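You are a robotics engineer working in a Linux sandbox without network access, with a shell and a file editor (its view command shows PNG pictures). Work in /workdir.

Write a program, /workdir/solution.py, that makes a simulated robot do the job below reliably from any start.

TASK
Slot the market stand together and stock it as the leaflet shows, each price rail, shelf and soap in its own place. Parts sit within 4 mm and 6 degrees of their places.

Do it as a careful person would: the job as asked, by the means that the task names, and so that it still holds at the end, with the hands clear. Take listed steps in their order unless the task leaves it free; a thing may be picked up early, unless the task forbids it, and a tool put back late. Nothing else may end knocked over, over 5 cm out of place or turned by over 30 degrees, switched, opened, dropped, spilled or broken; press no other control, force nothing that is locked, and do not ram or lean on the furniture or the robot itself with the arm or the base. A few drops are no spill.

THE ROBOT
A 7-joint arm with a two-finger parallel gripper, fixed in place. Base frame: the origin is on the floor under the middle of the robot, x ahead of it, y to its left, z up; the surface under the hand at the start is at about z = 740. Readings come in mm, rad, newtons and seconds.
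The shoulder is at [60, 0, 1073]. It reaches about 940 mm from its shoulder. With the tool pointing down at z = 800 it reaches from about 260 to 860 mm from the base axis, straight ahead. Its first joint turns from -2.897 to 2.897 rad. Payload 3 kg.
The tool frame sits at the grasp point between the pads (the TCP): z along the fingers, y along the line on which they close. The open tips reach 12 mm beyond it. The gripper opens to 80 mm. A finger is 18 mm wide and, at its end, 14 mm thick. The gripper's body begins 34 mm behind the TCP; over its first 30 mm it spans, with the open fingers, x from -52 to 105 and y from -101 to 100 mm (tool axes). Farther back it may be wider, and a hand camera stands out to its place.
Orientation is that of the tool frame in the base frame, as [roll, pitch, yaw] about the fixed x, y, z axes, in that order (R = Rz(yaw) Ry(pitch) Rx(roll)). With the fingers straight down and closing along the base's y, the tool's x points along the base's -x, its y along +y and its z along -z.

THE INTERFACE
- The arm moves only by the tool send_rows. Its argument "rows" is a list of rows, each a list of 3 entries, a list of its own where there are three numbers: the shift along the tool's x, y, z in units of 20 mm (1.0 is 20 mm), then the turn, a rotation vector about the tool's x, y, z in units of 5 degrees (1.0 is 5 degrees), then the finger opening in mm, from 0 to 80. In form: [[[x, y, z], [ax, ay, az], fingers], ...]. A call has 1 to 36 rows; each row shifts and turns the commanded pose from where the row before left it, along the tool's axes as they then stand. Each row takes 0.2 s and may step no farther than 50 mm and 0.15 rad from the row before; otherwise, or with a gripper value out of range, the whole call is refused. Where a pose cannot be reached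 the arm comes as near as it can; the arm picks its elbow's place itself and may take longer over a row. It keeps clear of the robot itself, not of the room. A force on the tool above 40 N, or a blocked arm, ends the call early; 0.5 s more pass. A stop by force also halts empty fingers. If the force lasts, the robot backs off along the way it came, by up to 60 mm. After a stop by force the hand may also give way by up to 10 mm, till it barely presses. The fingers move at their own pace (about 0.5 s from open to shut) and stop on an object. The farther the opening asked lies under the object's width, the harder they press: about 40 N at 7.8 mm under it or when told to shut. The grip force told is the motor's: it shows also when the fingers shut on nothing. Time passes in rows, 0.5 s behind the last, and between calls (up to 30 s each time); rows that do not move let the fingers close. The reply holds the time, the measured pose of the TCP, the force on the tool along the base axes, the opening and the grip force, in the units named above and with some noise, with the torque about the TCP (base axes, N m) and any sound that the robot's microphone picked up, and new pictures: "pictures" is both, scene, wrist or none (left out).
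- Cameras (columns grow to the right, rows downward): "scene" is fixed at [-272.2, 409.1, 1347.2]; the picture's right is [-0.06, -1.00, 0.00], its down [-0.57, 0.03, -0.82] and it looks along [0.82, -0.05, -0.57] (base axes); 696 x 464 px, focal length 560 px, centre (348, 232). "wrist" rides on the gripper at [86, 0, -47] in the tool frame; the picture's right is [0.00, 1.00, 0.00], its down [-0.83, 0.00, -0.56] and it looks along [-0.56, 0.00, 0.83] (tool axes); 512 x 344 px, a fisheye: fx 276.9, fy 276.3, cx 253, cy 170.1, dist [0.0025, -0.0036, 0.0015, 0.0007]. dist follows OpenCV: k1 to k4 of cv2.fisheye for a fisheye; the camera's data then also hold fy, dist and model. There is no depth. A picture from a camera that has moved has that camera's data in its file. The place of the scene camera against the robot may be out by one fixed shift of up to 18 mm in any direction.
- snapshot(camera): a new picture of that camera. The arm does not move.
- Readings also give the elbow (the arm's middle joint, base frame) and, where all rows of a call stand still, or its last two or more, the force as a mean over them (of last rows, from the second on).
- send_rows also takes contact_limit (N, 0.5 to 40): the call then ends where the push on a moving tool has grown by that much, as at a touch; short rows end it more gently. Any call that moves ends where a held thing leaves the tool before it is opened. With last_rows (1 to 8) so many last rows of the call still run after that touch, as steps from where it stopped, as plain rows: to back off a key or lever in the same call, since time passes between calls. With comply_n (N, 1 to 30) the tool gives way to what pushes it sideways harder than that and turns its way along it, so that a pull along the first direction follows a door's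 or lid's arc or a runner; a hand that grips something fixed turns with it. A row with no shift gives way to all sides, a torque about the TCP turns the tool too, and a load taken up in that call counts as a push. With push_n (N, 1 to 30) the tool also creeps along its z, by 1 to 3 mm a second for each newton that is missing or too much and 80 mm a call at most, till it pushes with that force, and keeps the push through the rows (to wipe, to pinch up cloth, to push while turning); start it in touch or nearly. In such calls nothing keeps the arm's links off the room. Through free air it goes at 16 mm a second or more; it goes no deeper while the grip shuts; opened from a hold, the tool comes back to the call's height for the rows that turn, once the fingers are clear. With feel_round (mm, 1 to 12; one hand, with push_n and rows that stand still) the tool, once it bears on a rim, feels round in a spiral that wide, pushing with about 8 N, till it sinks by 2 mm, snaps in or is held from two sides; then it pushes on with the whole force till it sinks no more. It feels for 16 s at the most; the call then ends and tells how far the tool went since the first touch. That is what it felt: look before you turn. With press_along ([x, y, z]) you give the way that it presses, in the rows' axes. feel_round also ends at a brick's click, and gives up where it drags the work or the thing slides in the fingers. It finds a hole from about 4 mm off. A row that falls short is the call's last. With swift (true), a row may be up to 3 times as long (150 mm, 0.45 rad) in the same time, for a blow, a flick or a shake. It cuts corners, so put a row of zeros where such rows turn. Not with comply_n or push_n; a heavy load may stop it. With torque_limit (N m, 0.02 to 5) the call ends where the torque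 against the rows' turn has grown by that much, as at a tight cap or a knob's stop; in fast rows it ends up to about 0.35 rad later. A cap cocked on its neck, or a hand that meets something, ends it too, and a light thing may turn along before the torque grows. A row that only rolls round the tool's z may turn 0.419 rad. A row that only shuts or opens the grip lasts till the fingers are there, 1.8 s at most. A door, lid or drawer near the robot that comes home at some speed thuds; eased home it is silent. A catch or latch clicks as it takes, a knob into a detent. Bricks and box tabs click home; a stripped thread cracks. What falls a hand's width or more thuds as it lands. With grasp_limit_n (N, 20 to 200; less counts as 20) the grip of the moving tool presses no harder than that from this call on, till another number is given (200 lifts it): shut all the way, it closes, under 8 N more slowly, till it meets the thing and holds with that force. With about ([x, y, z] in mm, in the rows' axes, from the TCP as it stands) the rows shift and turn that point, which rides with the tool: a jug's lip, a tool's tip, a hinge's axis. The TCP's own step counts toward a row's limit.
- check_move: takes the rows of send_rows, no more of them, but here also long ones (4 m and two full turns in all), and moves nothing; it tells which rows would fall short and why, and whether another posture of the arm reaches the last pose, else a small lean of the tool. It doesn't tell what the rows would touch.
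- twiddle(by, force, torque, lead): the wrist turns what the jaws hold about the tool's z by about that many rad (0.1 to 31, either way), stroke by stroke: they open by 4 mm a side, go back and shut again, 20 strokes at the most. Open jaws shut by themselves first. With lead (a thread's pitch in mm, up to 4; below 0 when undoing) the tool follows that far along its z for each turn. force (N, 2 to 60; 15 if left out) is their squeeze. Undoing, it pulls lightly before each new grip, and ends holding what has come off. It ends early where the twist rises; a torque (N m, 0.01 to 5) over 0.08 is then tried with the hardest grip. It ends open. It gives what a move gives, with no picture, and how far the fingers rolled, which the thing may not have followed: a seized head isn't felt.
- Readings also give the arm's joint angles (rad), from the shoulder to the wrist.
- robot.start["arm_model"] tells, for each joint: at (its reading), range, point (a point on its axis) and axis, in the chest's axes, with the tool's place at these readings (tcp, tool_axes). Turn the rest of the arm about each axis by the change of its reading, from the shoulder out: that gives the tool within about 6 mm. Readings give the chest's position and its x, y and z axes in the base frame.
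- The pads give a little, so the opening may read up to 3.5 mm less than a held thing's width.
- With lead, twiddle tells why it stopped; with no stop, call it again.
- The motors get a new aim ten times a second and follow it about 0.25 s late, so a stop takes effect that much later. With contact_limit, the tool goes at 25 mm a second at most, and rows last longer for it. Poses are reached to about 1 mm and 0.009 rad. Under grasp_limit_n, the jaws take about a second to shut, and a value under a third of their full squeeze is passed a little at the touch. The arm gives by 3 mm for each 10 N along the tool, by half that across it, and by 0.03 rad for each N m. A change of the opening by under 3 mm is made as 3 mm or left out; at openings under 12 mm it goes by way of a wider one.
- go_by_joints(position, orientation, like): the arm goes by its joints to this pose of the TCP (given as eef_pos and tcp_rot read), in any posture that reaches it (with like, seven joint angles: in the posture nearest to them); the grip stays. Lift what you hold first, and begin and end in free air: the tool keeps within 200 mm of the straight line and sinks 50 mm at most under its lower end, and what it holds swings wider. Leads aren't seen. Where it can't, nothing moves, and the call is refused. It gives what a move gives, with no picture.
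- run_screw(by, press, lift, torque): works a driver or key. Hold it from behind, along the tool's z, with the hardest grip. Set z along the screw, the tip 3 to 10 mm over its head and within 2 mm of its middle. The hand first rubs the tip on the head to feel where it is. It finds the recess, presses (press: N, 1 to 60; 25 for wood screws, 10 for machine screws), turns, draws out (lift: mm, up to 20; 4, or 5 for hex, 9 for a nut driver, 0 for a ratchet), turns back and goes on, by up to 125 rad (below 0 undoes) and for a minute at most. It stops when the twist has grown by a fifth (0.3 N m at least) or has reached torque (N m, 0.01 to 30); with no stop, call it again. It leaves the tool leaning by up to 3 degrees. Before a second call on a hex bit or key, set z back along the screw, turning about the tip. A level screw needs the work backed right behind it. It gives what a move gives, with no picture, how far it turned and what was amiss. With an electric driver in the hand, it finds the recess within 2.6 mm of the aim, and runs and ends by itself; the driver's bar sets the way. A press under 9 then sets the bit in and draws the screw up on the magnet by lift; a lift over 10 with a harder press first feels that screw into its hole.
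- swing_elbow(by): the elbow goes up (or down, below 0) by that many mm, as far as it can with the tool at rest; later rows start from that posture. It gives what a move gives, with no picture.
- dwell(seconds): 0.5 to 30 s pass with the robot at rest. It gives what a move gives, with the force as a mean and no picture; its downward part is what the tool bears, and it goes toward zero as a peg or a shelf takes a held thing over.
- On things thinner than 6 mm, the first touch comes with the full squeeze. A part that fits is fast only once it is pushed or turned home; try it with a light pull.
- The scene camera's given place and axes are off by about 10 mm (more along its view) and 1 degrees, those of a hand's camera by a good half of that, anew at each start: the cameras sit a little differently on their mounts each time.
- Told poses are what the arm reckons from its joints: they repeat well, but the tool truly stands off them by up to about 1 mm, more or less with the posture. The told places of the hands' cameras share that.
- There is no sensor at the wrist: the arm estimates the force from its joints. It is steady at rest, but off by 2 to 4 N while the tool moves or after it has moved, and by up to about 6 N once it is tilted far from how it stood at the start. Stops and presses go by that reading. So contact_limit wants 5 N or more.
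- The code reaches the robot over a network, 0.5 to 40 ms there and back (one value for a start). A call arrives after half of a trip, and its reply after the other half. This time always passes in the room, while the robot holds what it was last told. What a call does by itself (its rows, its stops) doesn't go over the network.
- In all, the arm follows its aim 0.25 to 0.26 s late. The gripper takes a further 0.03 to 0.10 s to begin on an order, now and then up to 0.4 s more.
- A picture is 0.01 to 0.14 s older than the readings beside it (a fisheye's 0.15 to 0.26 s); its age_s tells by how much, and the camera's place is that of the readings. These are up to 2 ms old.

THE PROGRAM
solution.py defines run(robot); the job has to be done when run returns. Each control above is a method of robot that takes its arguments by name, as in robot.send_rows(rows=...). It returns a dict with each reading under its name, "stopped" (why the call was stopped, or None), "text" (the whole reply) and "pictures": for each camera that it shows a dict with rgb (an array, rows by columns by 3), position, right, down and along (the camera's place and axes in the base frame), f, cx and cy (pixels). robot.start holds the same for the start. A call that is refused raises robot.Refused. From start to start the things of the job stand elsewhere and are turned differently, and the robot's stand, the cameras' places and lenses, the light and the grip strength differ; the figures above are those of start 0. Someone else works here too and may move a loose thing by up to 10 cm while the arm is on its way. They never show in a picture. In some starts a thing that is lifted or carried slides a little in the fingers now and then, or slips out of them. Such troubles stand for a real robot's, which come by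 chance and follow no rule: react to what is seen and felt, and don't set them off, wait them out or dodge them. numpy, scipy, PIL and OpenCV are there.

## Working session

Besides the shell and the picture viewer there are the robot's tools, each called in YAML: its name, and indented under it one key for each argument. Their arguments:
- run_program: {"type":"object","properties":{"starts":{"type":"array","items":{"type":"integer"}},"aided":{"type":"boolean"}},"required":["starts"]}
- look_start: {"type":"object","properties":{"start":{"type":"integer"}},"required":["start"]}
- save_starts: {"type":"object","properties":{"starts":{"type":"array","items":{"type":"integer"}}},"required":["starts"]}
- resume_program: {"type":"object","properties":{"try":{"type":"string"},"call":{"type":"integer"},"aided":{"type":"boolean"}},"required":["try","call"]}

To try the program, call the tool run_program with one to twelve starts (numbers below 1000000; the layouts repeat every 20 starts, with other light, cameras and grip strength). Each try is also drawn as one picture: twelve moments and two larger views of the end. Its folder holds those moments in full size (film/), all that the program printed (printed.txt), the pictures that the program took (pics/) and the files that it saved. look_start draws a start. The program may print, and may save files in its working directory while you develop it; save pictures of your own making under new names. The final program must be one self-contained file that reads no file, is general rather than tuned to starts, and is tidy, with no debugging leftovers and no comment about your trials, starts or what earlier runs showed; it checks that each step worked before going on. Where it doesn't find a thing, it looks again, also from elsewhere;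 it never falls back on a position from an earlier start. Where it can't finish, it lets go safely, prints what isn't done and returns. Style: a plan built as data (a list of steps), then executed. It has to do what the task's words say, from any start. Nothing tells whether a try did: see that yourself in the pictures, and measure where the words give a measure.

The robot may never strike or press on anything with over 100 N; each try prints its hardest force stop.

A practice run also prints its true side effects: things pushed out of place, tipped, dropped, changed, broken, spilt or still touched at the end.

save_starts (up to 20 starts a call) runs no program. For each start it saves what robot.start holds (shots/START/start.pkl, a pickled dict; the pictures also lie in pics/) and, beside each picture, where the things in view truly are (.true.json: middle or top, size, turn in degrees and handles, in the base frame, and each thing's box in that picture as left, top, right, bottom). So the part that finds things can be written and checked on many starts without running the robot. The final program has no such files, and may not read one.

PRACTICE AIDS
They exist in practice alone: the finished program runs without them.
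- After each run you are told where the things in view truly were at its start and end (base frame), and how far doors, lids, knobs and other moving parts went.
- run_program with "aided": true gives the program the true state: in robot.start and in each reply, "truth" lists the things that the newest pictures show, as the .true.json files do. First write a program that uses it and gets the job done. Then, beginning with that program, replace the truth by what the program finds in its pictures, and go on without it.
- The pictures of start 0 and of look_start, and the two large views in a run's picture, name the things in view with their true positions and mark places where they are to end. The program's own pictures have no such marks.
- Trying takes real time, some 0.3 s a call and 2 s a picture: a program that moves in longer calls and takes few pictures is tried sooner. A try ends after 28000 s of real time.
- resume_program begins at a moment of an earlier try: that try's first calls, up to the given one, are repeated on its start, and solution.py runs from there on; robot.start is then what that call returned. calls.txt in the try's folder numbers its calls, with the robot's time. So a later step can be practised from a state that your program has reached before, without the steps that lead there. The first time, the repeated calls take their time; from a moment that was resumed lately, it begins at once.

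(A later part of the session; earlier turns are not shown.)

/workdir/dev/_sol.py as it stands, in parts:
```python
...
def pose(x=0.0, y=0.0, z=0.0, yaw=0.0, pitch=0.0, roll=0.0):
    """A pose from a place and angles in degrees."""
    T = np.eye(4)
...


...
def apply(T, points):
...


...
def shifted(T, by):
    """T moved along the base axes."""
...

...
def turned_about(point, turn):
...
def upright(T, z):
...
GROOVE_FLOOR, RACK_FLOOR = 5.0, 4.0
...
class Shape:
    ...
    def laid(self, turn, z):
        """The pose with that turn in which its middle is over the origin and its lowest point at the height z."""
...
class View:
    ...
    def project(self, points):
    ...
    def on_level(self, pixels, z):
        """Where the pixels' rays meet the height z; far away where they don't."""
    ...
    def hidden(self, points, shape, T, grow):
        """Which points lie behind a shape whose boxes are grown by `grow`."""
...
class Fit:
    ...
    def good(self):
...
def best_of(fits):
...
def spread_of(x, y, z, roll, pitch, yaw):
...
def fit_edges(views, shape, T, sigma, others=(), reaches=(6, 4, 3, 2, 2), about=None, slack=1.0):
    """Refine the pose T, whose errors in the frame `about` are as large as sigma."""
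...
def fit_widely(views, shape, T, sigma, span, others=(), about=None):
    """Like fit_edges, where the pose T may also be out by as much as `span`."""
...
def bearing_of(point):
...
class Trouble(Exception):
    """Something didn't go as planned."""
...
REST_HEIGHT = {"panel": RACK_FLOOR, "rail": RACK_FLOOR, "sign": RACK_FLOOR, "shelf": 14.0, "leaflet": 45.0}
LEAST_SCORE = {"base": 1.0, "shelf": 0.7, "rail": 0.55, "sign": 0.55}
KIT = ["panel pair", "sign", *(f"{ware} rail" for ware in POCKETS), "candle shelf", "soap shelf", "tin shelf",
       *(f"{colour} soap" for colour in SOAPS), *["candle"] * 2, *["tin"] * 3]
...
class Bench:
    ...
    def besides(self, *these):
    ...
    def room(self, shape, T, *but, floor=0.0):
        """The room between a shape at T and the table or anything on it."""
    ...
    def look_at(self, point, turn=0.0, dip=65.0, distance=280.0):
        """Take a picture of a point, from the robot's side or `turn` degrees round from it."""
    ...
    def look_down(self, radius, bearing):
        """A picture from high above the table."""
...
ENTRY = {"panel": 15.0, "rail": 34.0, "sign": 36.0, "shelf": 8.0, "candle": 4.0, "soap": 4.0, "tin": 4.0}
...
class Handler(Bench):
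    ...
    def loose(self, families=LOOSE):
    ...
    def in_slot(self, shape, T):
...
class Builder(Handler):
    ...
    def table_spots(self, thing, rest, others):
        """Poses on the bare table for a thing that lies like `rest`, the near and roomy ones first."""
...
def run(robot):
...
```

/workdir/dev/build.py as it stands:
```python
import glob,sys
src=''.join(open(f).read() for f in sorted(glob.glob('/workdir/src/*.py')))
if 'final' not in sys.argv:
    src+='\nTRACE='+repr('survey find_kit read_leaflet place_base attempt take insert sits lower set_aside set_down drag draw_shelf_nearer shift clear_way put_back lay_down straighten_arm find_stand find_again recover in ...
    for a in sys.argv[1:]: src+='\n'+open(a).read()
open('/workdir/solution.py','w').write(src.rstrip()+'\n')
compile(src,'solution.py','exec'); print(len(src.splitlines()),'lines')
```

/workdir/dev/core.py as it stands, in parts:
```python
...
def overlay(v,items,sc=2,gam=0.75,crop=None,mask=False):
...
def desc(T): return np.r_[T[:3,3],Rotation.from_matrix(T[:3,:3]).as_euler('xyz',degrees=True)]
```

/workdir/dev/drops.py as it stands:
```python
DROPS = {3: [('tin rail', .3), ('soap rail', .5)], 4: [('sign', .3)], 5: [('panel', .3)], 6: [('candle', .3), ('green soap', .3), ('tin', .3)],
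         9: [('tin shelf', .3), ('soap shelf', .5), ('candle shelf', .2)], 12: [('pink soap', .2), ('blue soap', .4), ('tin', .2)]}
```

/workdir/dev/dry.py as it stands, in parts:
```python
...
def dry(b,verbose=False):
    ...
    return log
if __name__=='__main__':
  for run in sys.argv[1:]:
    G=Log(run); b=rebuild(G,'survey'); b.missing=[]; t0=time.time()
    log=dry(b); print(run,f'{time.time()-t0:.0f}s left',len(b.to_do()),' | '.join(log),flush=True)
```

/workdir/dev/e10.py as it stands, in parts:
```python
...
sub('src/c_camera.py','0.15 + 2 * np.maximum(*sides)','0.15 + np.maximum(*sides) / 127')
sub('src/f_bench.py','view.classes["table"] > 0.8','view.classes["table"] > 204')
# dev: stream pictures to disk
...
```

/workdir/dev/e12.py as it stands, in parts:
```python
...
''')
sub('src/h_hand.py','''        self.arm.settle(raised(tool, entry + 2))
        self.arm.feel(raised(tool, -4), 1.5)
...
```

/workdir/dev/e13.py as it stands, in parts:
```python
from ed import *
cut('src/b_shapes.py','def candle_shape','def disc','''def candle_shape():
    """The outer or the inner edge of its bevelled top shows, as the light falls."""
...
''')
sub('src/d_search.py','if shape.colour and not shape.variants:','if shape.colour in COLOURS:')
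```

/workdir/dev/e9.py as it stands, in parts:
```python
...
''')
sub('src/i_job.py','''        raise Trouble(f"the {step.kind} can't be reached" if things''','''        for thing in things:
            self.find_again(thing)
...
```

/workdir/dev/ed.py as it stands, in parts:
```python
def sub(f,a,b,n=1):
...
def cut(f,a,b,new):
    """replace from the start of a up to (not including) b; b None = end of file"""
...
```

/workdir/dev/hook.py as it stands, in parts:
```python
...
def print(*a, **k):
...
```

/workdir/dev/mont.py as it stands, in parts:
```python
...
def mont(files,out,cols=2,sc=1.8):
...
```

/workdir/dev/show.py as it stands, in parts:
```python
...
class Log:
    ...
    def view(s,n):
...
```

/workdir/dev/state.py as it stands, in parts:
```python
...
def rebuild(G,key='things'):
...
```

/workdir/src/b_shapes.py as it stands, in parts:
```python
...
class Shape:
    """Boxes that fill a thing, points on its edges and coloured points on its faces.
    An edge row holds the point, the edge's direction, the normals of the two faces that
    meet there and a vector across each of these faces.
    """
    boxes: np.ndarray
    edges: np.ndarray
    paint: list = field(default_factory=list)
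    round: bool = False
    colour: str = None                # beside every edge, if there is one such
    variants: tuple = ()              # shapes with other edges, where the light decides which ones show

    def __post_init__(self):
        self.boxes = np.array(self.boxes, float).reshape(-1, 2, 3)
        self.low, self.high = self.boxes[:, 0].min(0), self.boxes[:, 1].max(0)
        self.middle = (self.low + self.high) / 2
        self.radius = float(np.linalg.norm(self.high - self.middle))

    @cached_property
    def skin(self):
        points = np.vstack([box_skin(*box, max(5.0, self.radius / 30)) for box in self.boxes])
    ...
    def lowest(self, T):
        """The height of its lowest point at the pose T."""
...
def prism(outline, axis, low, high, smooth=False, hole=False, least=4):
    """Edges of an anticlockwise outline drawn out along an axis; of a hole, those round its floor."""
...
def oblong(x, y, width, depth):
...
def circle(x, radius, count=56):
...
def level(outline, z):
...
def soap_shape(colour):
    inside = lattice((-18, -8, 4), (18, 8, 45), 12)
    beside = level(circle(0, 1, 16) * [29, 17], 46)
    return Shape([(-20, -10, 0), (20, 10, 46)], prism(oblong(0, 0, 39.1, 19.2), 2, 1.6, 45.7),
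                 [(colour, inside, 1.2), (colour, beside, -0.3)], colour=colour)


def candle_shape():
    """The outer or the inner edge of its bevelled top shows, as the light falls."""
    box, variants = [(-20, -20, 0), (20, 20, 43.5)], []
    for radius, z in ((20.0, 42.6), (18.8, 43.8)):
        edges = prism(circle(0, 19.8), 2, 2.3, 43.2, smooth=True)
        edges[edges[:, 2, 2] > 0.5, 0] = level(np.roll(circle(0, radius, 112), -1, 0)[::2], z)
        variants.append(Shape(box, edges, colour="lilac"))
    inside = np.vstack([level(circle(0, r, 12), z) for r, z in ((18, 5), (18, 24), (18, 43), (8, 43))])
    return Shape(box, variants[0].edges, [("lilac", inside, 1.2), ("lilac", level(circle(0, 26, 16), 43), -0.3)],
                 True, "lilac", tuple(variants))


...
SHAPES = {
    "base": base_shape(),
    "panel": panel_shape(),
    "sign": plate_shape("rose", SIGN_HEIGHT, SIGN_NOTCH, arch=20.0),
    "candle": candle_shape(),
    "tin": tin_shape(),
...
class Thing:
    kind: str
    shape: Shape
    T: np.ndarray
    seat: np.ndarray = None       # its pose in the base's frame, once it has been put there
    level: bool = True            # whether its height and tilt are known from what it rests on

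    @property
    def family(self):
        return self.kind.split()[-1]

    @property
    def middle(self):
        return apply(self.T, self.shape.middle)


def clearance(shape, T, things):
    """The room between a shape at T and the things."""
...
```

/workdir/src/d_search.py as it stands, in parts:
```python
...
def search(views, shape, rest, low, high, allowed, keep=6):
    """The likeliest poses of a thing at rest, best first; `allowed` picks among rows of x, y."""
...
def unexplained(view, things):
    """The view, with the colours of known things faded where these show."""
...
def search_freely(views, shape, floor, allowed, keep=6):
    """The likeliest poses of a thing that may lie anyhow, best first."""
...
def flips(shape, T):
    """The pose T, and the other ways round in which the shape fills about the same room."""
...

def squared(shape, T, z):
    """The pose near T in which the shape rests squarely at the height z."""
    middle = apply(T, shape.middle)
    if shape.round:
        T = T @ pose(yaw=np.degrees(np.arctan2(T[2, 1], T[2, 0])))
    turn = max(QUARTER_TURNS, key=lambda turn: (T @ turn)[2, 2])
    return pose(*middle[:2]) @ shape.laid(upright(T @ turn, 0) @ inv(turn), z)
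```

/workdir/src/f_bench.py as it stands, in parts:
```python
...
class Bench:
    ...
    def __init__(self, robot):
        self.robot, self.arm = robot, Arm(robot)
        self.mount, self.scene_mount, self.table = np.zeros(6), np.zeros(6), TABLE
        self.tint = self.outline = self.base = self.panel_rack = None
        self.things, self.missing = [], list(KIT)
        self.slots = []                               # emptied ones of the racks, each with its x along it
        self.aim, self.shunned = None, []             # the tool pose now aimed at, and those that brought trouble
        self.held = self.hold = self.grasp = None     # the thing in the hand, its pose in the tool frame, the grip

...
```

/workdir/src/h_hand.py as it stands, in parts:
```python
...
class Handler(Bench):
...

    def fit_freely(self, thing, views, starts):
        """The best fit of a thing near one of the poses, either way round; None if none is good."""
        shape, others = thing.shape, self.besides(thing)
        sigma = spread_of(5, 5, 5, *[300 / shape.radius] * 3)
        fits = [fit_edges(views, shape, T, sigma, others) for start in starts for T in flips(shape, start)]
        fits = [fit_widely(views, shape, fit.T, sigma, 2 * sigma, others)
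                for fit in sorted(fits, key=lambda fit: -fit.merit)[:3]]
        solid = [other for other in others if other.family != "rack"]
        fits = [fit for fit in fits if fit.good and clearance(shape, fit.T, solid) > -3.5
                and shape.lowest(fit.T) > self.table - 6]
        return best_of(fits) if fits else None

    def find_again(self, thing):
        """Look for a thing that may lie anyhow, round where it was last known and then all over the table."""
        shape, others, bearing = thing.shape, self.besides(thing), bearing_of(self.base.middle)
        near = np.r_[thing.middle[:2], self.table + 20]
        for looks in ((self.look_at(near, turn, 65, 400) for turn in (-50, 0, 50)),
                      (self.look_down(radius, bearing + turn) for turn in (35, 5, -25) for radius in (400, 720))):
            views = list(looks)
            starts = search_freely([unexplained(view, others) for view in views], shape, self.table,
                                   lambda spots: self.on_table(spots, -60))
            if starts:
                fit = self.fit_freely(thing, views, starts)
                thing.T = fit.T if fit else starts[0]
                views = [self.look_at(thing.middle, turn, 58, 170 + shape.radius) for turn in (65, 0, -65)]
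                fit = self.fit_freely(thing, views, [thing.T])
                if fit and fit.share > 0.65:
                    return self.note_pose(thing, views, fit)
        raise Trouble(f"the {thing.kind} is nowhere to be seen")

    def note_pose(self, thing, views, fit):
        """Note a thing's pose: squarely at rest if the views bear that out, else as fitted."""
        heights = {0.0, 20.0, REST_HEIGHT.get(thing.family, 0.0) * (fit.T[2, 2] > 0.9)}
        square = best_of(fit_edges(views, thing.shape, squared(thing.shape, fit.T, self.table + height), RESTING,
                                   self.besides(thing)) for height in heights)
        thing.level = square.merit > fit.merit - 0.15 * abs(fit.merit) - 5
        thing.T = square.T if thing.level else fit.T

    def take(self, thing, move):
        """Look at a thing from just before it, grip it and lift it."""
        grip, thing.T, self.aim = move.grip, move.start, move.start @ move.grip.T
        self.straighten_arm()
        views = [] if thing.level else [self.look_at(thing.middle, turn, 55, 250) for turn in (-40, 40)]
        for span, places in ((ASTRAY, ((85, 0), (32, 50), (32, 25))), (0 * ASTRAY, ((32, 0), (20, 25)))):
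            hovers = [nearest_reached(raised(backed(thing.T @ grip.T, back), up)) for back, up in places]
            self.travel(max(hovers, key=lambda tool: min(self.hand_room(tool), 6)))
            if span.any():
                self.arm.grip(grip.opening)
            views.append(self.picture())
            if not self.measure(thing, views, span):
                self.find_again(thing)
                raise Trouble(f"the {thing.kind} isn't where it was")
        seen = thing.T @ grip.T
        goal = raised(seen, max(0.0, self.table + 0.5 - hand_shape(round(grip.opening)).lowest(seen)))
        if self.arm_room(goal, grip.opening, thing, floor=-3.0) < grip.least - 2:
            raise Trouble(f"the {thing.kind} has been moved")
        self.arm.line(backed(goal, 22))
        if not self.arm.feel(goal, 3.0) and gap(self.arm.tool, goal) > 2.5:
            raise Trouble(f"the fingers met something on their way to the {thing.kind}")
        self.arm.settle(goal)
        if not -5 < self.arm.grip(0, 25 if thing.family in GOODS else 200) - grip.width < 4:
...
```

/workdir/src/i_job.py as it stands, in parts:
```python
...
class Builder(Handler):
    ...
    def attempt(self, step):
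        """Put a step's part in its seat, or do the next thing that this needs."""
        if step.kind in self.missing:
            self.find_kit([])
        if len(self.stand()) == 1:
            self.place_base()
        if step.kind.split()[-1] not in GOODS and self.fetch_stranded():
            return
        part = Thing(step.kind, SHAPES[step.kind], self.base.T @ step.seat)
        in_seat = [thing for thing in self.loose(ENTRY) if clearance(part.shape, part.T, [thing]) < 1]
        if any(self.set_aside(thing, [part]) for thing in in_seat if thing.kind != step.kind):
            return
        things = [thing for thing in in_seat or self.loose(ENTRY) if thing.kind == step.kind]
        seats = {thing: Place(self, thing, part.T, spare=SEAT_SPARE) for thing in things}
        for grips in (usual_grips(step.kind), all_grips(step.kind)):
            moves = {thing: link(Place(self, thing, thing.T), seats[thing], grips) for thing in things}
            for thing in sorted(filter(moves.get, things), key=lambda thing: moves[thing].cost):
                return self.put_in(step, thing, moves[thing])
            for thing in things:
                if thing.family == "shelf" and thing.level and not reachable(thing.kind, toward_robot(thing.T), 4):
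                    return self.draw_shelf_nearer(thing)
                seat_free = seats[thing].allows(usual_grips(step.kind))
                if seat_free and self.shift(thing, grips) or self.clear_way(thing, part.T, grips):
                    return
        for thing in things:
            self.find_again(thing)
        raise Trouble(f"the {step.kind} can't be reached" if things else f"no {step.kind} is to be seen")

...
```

```bash
cd /workdir/dev; cat > t45.py <<'EOF'
"""Planner matrix: a part lying in some attitude at its turn.  python t45.py RUN [kind]"""
from dry import *
import warnings; warnings.simplefilter('ignore')
def prepare(run,kind):
    G=Log(run); b=rebuild(G,'survey'); b.missing=[]
    idx=max(i for i,s in enumerate(b.plan) if s.kind==kind); att=b.attempt
    def attempt(step):
        if b.plan.index(step)>=b.until: raise Trouble('OK')
        att(step)
    b.attempt=attempt; b.find_again=lambda t:None; b.until=idx; dry(b); b.until=idx+1
    th=next(t for t in b.loose(ENTRY) if t.kind==kind)
    if b.in_slot(th.shape,th.T): b.slots.append(upright(th.T,b.table+RACK_FLOOR)@pose(yaw=90*(kind=='panel')))
    return b,th
def case(run,kind,turns,picks=(0,7,20)):
    b,th=prepare(run,kind); saved=[(t,t.T.copy(),t.seat,t.level) for t in b.things]; steps=[s.thing for s in b.plan]; slots=list(b.slots)
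    for turn in turns:
      for pick in picks:
        for t,T,seat,lv in saved: t.T,t.seat,t.level=T.copy(),seat,lv
        for s,t in zip(b.plan,steps): s.thing=t
        b.slots=list(slots); T0=th.T; th.T=shifted(th.T,(b.base.middle-th.middle)*.6)
        th.T=b.table_spots(th,th.shape.laid(turn,b.table),b.besides(th))[pick]; th.level=True; at=desc(th.T).round().astype(int)
        t0=time.time(); l=dry(b)
        print(run[-2:],kind,at,f'{time.time()-t0:.0f}s',' | '.join(l[-5:]).replace('  ',' ').replace('.','')[:260],flush=True)
CASES=[('green soap',[pose(roll=90),pose(pitch=90),pose(roll=180)]),('candle',[pose(roll=90)]),('tin',[pose(roll=90),pose(roll=180)]),('tin shelf',[pose(roll=180)]),('soap rail',[pose(roll=90)]),('sign',[pose(roll=90)]),('panel',[pose(pitch=90)])]
if __name__=='__main__':
  for kind,turns in CASES:
    if len(sys.argv)<3 or kind in sys.argv[2:]: case(sys.argv[1],kind,turns)
EOF
timeout 560 python t45.py 014_start33 candle tin "soap rail" sign panel
```

```text
33 candle [488 305 760  90   0  20] 1s cca32candle(17,L45,r525) | FAIL OK
33 candle [436 272 760  90   0  40] 1s cca32candle(17,L45,r464) | FAIL OK
33 candle [446 349 760  90   0 120] 28s FAIL the candle can't be reached
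33 tin [427 399 758  90   0 -40] 27s FAIL the tin can't be reached
33 tin [405 401 758  90   0   0] 38s FAIL the tin can't be reached
33 tin [ 472  321  758   90    0 -140] 33s FAIL the tin can't be reached
33 tin [390 420 763 180   0  40] 8s FAIL the tin can't be reached
33 tin [ 420  375  763 -180    0 -160] 9s FAIL the tin can't be reached
33 tin [360 435 763 180   0 180] 9s FAIL the tin can't be reached
33 soap rail [566 163 743  90   0 -40] 5s FAIL the soap rail can't be reached
33 soap rail [705 636 743  90   0 120] 0s FAIL the soap rail can't be reached
33 soap rail [737 588 743  90   0 -80] 0s FAIL the soap rail can't be reached
33 sign [ 904  280  743   90    0 -120] 3s ASIDE sign(25,L45,r890)[643 207 856 136 -90  0] | ssi72 | FAIL OK
33 sign [820 645 743  90   0 -40] 0s FAIL the sign can't be reached
33 sign [814 695 743  90   0 -60] 0s FAIL the sign can't be reached
33 panel [793 739 743  80  90   0] 0s FAIL the panel can't be reached
33 panel [732 773 743  60  90   0] 0s FAIL the panel can't be reached
33 panel [807 532 743 -60  90   0] 0s FAIL the panel can't be reached
```

```bash
cd /workdir/dev; cat > e14.py <<'EOF'
from ed import *
sub('src/b_shapes.py','''    variants: tuple = ()              # shapes with other edges, where the light decides which ones show
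''','''    variants: tuple = ()              # shapes with other edges, where the light decides which ones show
    marks: np.ndarray = None          # rows of a point that marks its top end, and plain points beside that
''')
sub('src/b_shapes.py','''    beside = level(circle(0, 1, 16) * [29, 17], 46)
    return Shape([(-20, -10, 0), (20, 10, 46)], prism(oblong(0, 0, 39.1, 19.2), 2, 1.6, 45.7),
                 [(colour, inside, 1.2), (colour, beside, -0.3)], colour=colour)
''','''    beside = level(circle(0, 1, 16) * [29, 17], 46)
    scallops = np.array([[(x, y, 44.0), (x, y, 38.5)] for x in range(-16, 17, 8) for y in (-10, 10)])
    return Shape([(-20, -10, 0), (20, 10, 46)], prism(oblong(0, 0, 39.1, 19.2), 2, 1.6, 45.7),
                 [(colour, inside, 1.2), (colour, beside, -0.3)], colour=colour, marks=scallops)
''')
sub('src/b_shapes.py','''    return Shape(box, variants[0].edges, [("lilac", inside, 1.2), ("lilac", level(circle(0, 26, 16), 43), -0.3)],
                 True, "lilac", tuple(variants))
''','''    wick = np.array([[(0, 0, z), *level(circle(0, 3, 6), z)] for z in range(46, 51)])
    return Shape(box, variants[0].edges, [("lilac", inside, 1.2), ("lilac", level(circle(0, 26, 16), 43), -0.3)],
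                 True, "lilac", tuple(variants), wick)
''')
sub('src/b_shapes.py','''    level: bool = True            # whether its height and tilt are known from what it rests on
''','''    level: bool = True            # whether its height and tilt are known from what it rests on
    views: list = field(default_factory=list)     # close ones, in which it has just been found
''')
sub('src/d_search.py','''def squared(''','''def right_end_up(views, shape, T):
    """The pose T or its turn end for end, whichever has the shape's marks where the views show some."""
    def contrast(view, T):
        points = apply(T, shape.marks)
        colours = view.colours(view.project(points))
        steps = np.linalg.norm(colours[:, 0] - np.median(colours[:, 1:], 1), axis=-1)
        return steps[~view.hidden(points[:, 0], shape, T, -0.5)].sum()

    if shape.marks is None:
        return T
    return max((T, T @ turned_about(shape.middle, pose(roll=180))), key=lambda T: sum(contrast(v, T) for v in views))


def squared(''')
cut('src/h_hand.py','    def fit_freely(','    def note_pose','''    def fit_freely(self, thing, views, starts):
        """The best fit of a thing near one of the poses, either way round; None if none is good."""
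        shape, others = thing.shape, self.besides(thing)
        sigma, solid = spread_of(5, 5, 5, *[300 / shape.radius] * 3), [t for t in others if t.family != "rack"]

        def possible(fit):
            return (fit.count and clearance(shape, fit.T, solid) > -3.5 and shape.lowest(fit.T) > self.table - 6
                    and self.room(shape, fit.T, thing) < 15)

        fits = filter(possible, (fit_edges(views, shape, T, sigma, others) for start in starts for T in flips(shape, start)))
        fits = [fit_widely(views, shape, right_end_up(views, shape, fit.T), sigma, 2 * sigma, others)
                for fit in sorted(fits, key=lambda fit: -fit.merit)[:3]]
        fits = [fit for fit in fits if fit.good and possible(fit)]
        return best_of(fits) if fits else None

    def guesses(self, thing, views, near, far):
        """Poses that a lost thing may have: the right way up within `far` of a point, or lying anyhow."""
        faded = [unexplained(view, self.besides(thing)) for view in views]
        heights = (0, 14, 26, 42, 64, 100) if thing.family == "shelf" else (REST_HEIGHT.get(thing.family, 0),)
        found = [T for z in heights for _, T in search(views if thing.family == "shelf" else faded, thing.shape,
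                                                       pose(z=self.table + z), near - far, near + far, self.on_table, 3)]
        return search_freely(faded, thing.shape, self.table, self.on_table) + found

    def find_again(self, thing):
        """Look for a thing that may lie anyhow, round where it was last known and then all over the table."""
        bearing, last = bearing_of(self.base.middle), np.r_[thing.middle[:2], self.table + 20]
        thing.T, thing.level, thing.views = pose(*last[:2]), False, []
        nearby = (self.look_at(last, turn, 65, 400) for turn in (-50, 0, 50))
        all_over = (self.look_down(radius, bearing + turn) for turn in (35, 5, -25) for radius in (400, 720))
        for looks, near, far in ((nearby, last, 200), (all_over, self.base.middle, 600)):
            views = list(looks)
            starts = self.guesses(thing, views, near[:2], far)
            if starts:
                fit = self.fit_freely(thing, views, starts)
                T = fit.T if fit else starts[0]
                views = [self.look_at(apply(T, thing.shape.middle), turn, 58, 170 + thing.shape.radius)
                         for turn in (65, 0, -65)]
                fit = self.fit_freely(thing, views, [T, *self.guesses(thing, views, T[:2, 3], 60)])
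                if fit and fit.share > 0.65:
                    return self.note_pose(thing, views, fit)
        raise Trouble(f"the {thing.kind} is nowhere to be seen")

''')
sub('src/h_hand.py','''        thing.T = square.T if thing.level else fit.T
''','''        thing.T, thing.views = square.T if thing.level else fit.T, views
''')
sub('src/h_hand.py','''        views = [] if thing.level else [self.look_at(thing.middle, turn, 55, 250) for turn in (-40, 40)]
''','''        views, thing.views = thing.views, []
        if not views and not thing.level:
            views = [self.look_at(thing.middle, turn, 55, 250) for turn in (-40, 40)]
''')
sub('src/i_job.py','''                    self.find_again(thing)

    def fetch''','''                    self.find_again(thing)

    def fetch''')
EOF
python e14.py; cat > t42.py <<'EOF'
from state import *
import time
ims=[]
def test(run,kind,call,far=200):
    G=Log(run); b=rebuild(G)
    ths=[t for t in b.things if t.kind==kind and t.seat is None] or [t for t in b.things if t.kind==kind]
    th=ths[0] if ths else Thing(kind,SHAPES[kind],np.eye(4))
    ns=[i for i,v in enumerate(G.L['views']) if v[3]>call and v[0].get('model')=='fisheye'][:3]
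    views=[G.view(n) for n in ns]; t0=time.time()
    near=views[1].on_level(np.array([256.,172]),b.table+20)[:2]
    starts=b.guesses(th,views,near,far); t1=time.time()
    fit=b.fit_freely(th,views,starts)
    print(run,kind,ns,len(starts),end=' ')
    if fit: b.note_pose(th,views,fit); print('  ',desc(fit.T).round(1),f'{fit.share:.2f}',fit.count,th.level,desc(th.T).round(1),end=' ')
    print(f'   {t1-t0:.1f}s {time.time()-t1:.1f}s')
    for v in views[:2]: ims.append(overlay(v,[(th.shape,fit.T if fit else starts[0],b.besides(th))],sc=1))
if __name__=='__main__':
  test('014_start44','tin shelf',373); test('014_start49','tin shelf',281); test('012_start33','tin shelf',290); test('011_start28','soap shelf',424); test('010_start5','sign',621); test('011_start23','soap shelf',333)
  mont(ims,'/workdir/v/show.png',4,1)
EOF
python t42.py
```

```text
014_start44 tin shelf [69, 70, 71] 24    [257.  495.7 780.6   0.5  -8.4 -44.9] 0.94 1020 False [257.  495.7 780.6   0.5  -8.4 -44.9]    1.9s 4.8s
014_start49 tin shelf [51, 52, 53] 24    [256.1 527.  763.7   0.9   0.1 134.4] 0.97 1054 True [256.3 527.7 762.    0.    0.  134.4]    1.9s 4.9s
012_start33 tin shelf [49, 50, 51] 24    [464.9 396.4 750.9 -23.5   0.  127.3] 0.99 761 False [464.9 396.4 750.9 -23.5   0.  127.3]    1.9s 5.9s
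011_start28 soap shelf [73, 74, 75] 24    [339.2 705.9 754.3  -0.5   0.1 -42.9] 0.97 904 True [339.2 705.9 754.2  -0.    0.  -43. ]    2.0s 4.7sTraceback (most recent call last):
  File "/workdir/dev/t42.py", line 18, in <module>
    test('014_start44','tin shelf',373); test('014_start49','tin shelf',281); test('012_start33','tin shelf',290); test('011_start28','soap shelf',424); test('010_start5','sign',621); test('011_start23','soap shelf',333)
                                                                                                                                                         ~~~~^^^^^^^^^^^^^^^^^^^^^^^^^
  File "/workdir/dev/t42.py", line 5, in test
    G=Log(run); b=rebuild(G)
                  ~~~~~~~^^^
  File "/workdir/dev/state.py", line 8, in rebuild
    for k,T,seat,bx in L[key]:
        ^^^^^^^^^^^
ValueError: not enough values to unpack (expected 4, got 3)
```

View /workdir/v/show.png

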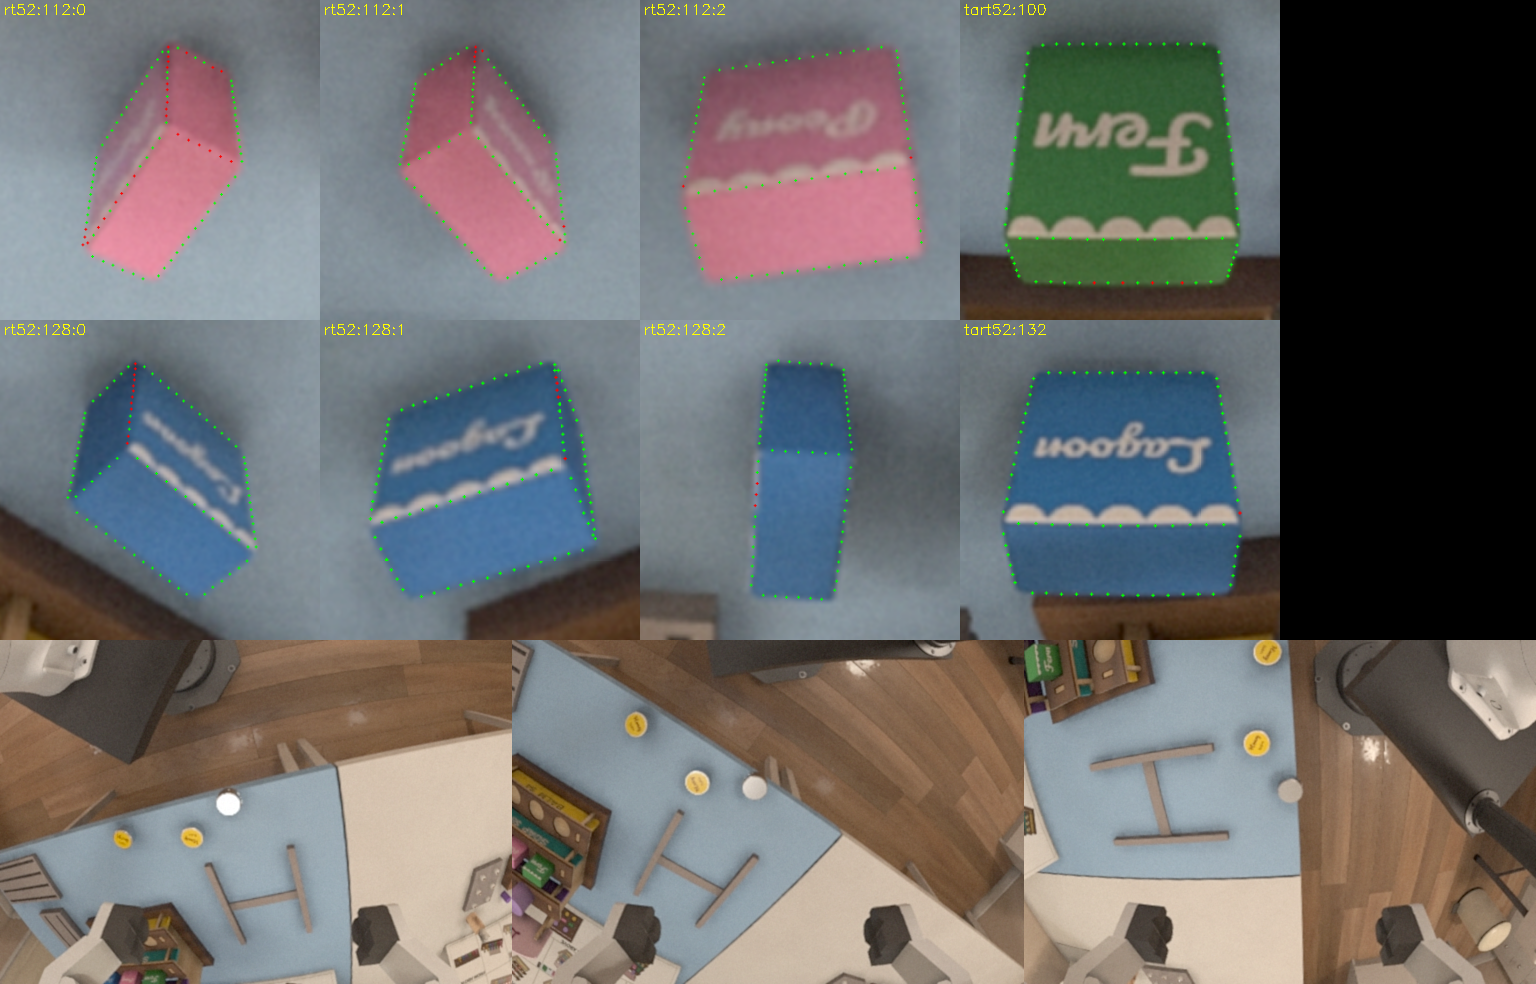

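```bash
cd /workdir/dev; cat > e15.py <<'EOF'
from ed import *
sub('src/b_shapes.py','''    views: list = field(default_factory=list)     # close ones, in which it has just been found
''','')
sub('src/h_hand.py','''        thing.T, thing.views = square.T if thing.level else fit.T, views
''','''        thing.T, self.close_views = square.T if thing.level else fit.T, {thing: views}
''')
sub('src/h_hand.py','''        views, thing.views = thing.views, []
''','''        views, self.close_views = self.close_views.get(thing, []), {}
''')
sub('src/f_bench.py','''        self.held = self.hold = self.grasp = None ''','''        self.close_views = {}                         # of the thing that has just been found again
        self.held = self.hold = self.grasp = None ''')
sub('src/h_hand.py','''        thing.T, thing.level, thing.views = pose(*last[:2]), False, []
''','')
sub('src/h_hand.py','''                T = fit.T if fit else starts[0]
                views = [self.look_at(apply(T, thing.shape.middle), turn, 58, 170 + thing.shape.radius)
                         for turn in (65, 0, -65)]
                fit = self.fit_freely(thing, views, [T, *self.guesses(thing, views, T[:2, 3], 60)])
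                if fit and fit.share > 0.65:
                    return self.note_pose(thing, views, fit)
''','''                thing.T = fit.T if fit else starts[0]
                views = [self.look_at(thing.middle, turn, 58, 170 + thing.shape.radius) for turn in (65, 0, -65)]
                fit = self.fit_freely(thing, views, [thing.T, *self.guesses(thing, views, thing.T[:2, 3], 60)])
                if fit and fit.share > 0.65:
                    return self.note_pose(thing, views, fit)
        thing.T, thing.level = pose(*last[:2]), False     # on the floor, for all that is known
''')
sub('src/i_job.py','''thing.family == "shelf" and thing.level and not reachable''','''thing.family == "shelf" and thing.level and thing.T[2, 2] > 0.9 and not reachable''')
EOF
python e15.py; cat > t46.py <<'EOF'
from state import *
for run,ns in (('014_start52',(112,128)),('014_start40',(1,4,8,11,108,111)),('014_start38',None)):
    G=Log(run); b=rebuild(G)
    for n in ns or [i for i,f in enumerate(G.L['fits']) if f['name']=='candle' and len(f['views'])==3][::3]:
        f,shape,views,others=G.fit(n); F=f['T']@turned_about(shape.middle,pose(roll=180))
        def c(T):
            t=0
            for view in views:
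                points = apply(T, shape.marks); colours = view.colours(view.project(points))
                steps = np.linalg.norm(colours[:, 0] - np.median(colours[:, 1:], 1), axis=-1); t+=steps[~view.hidden(points[:, 0], shape, T, -0.5)].sum()
            return round(float(t))
        print(run,n,f['name'],round(f['T'][2,2],2),c(f['T']),c(F))
EOF
python t46.py; python dry.py 014_start40; cd ..; python dev/build.py
```

```text
014_start52 112 pink soap 1.0 732 296
014_start52 128 blue soap -1.0 140 1108
014_start40 1 candle -1.0 0 124
014_start40 4 candle -1.0 0 387
014_start40 8 candle -1.0 0 155
014_start40 11 candle 1.0 510 0
014_start40 108 candle -1.0 0 100
014_start40 111 candle -1.0 0 91
014_start38 94 candle -1.0 0 90
014_start38 97 candle 1.0 307 0
014_start40 12s left 0 ASIDE candle(14,L30,r862)[210. 495. 741.   0.   0. -60.] | ppa128 | ppa128 | ASIDE sign(4,L0,r676)[843. 274. 761.   0.   0.  29.] | tra24 | sra24 | cra24 | tsh17 | ssh17 | csh14 | ssi57 | cca27 | cca27 | gso40 | pso40 | bso40 | tti20 | tti20 | tti20
2209 lines
```

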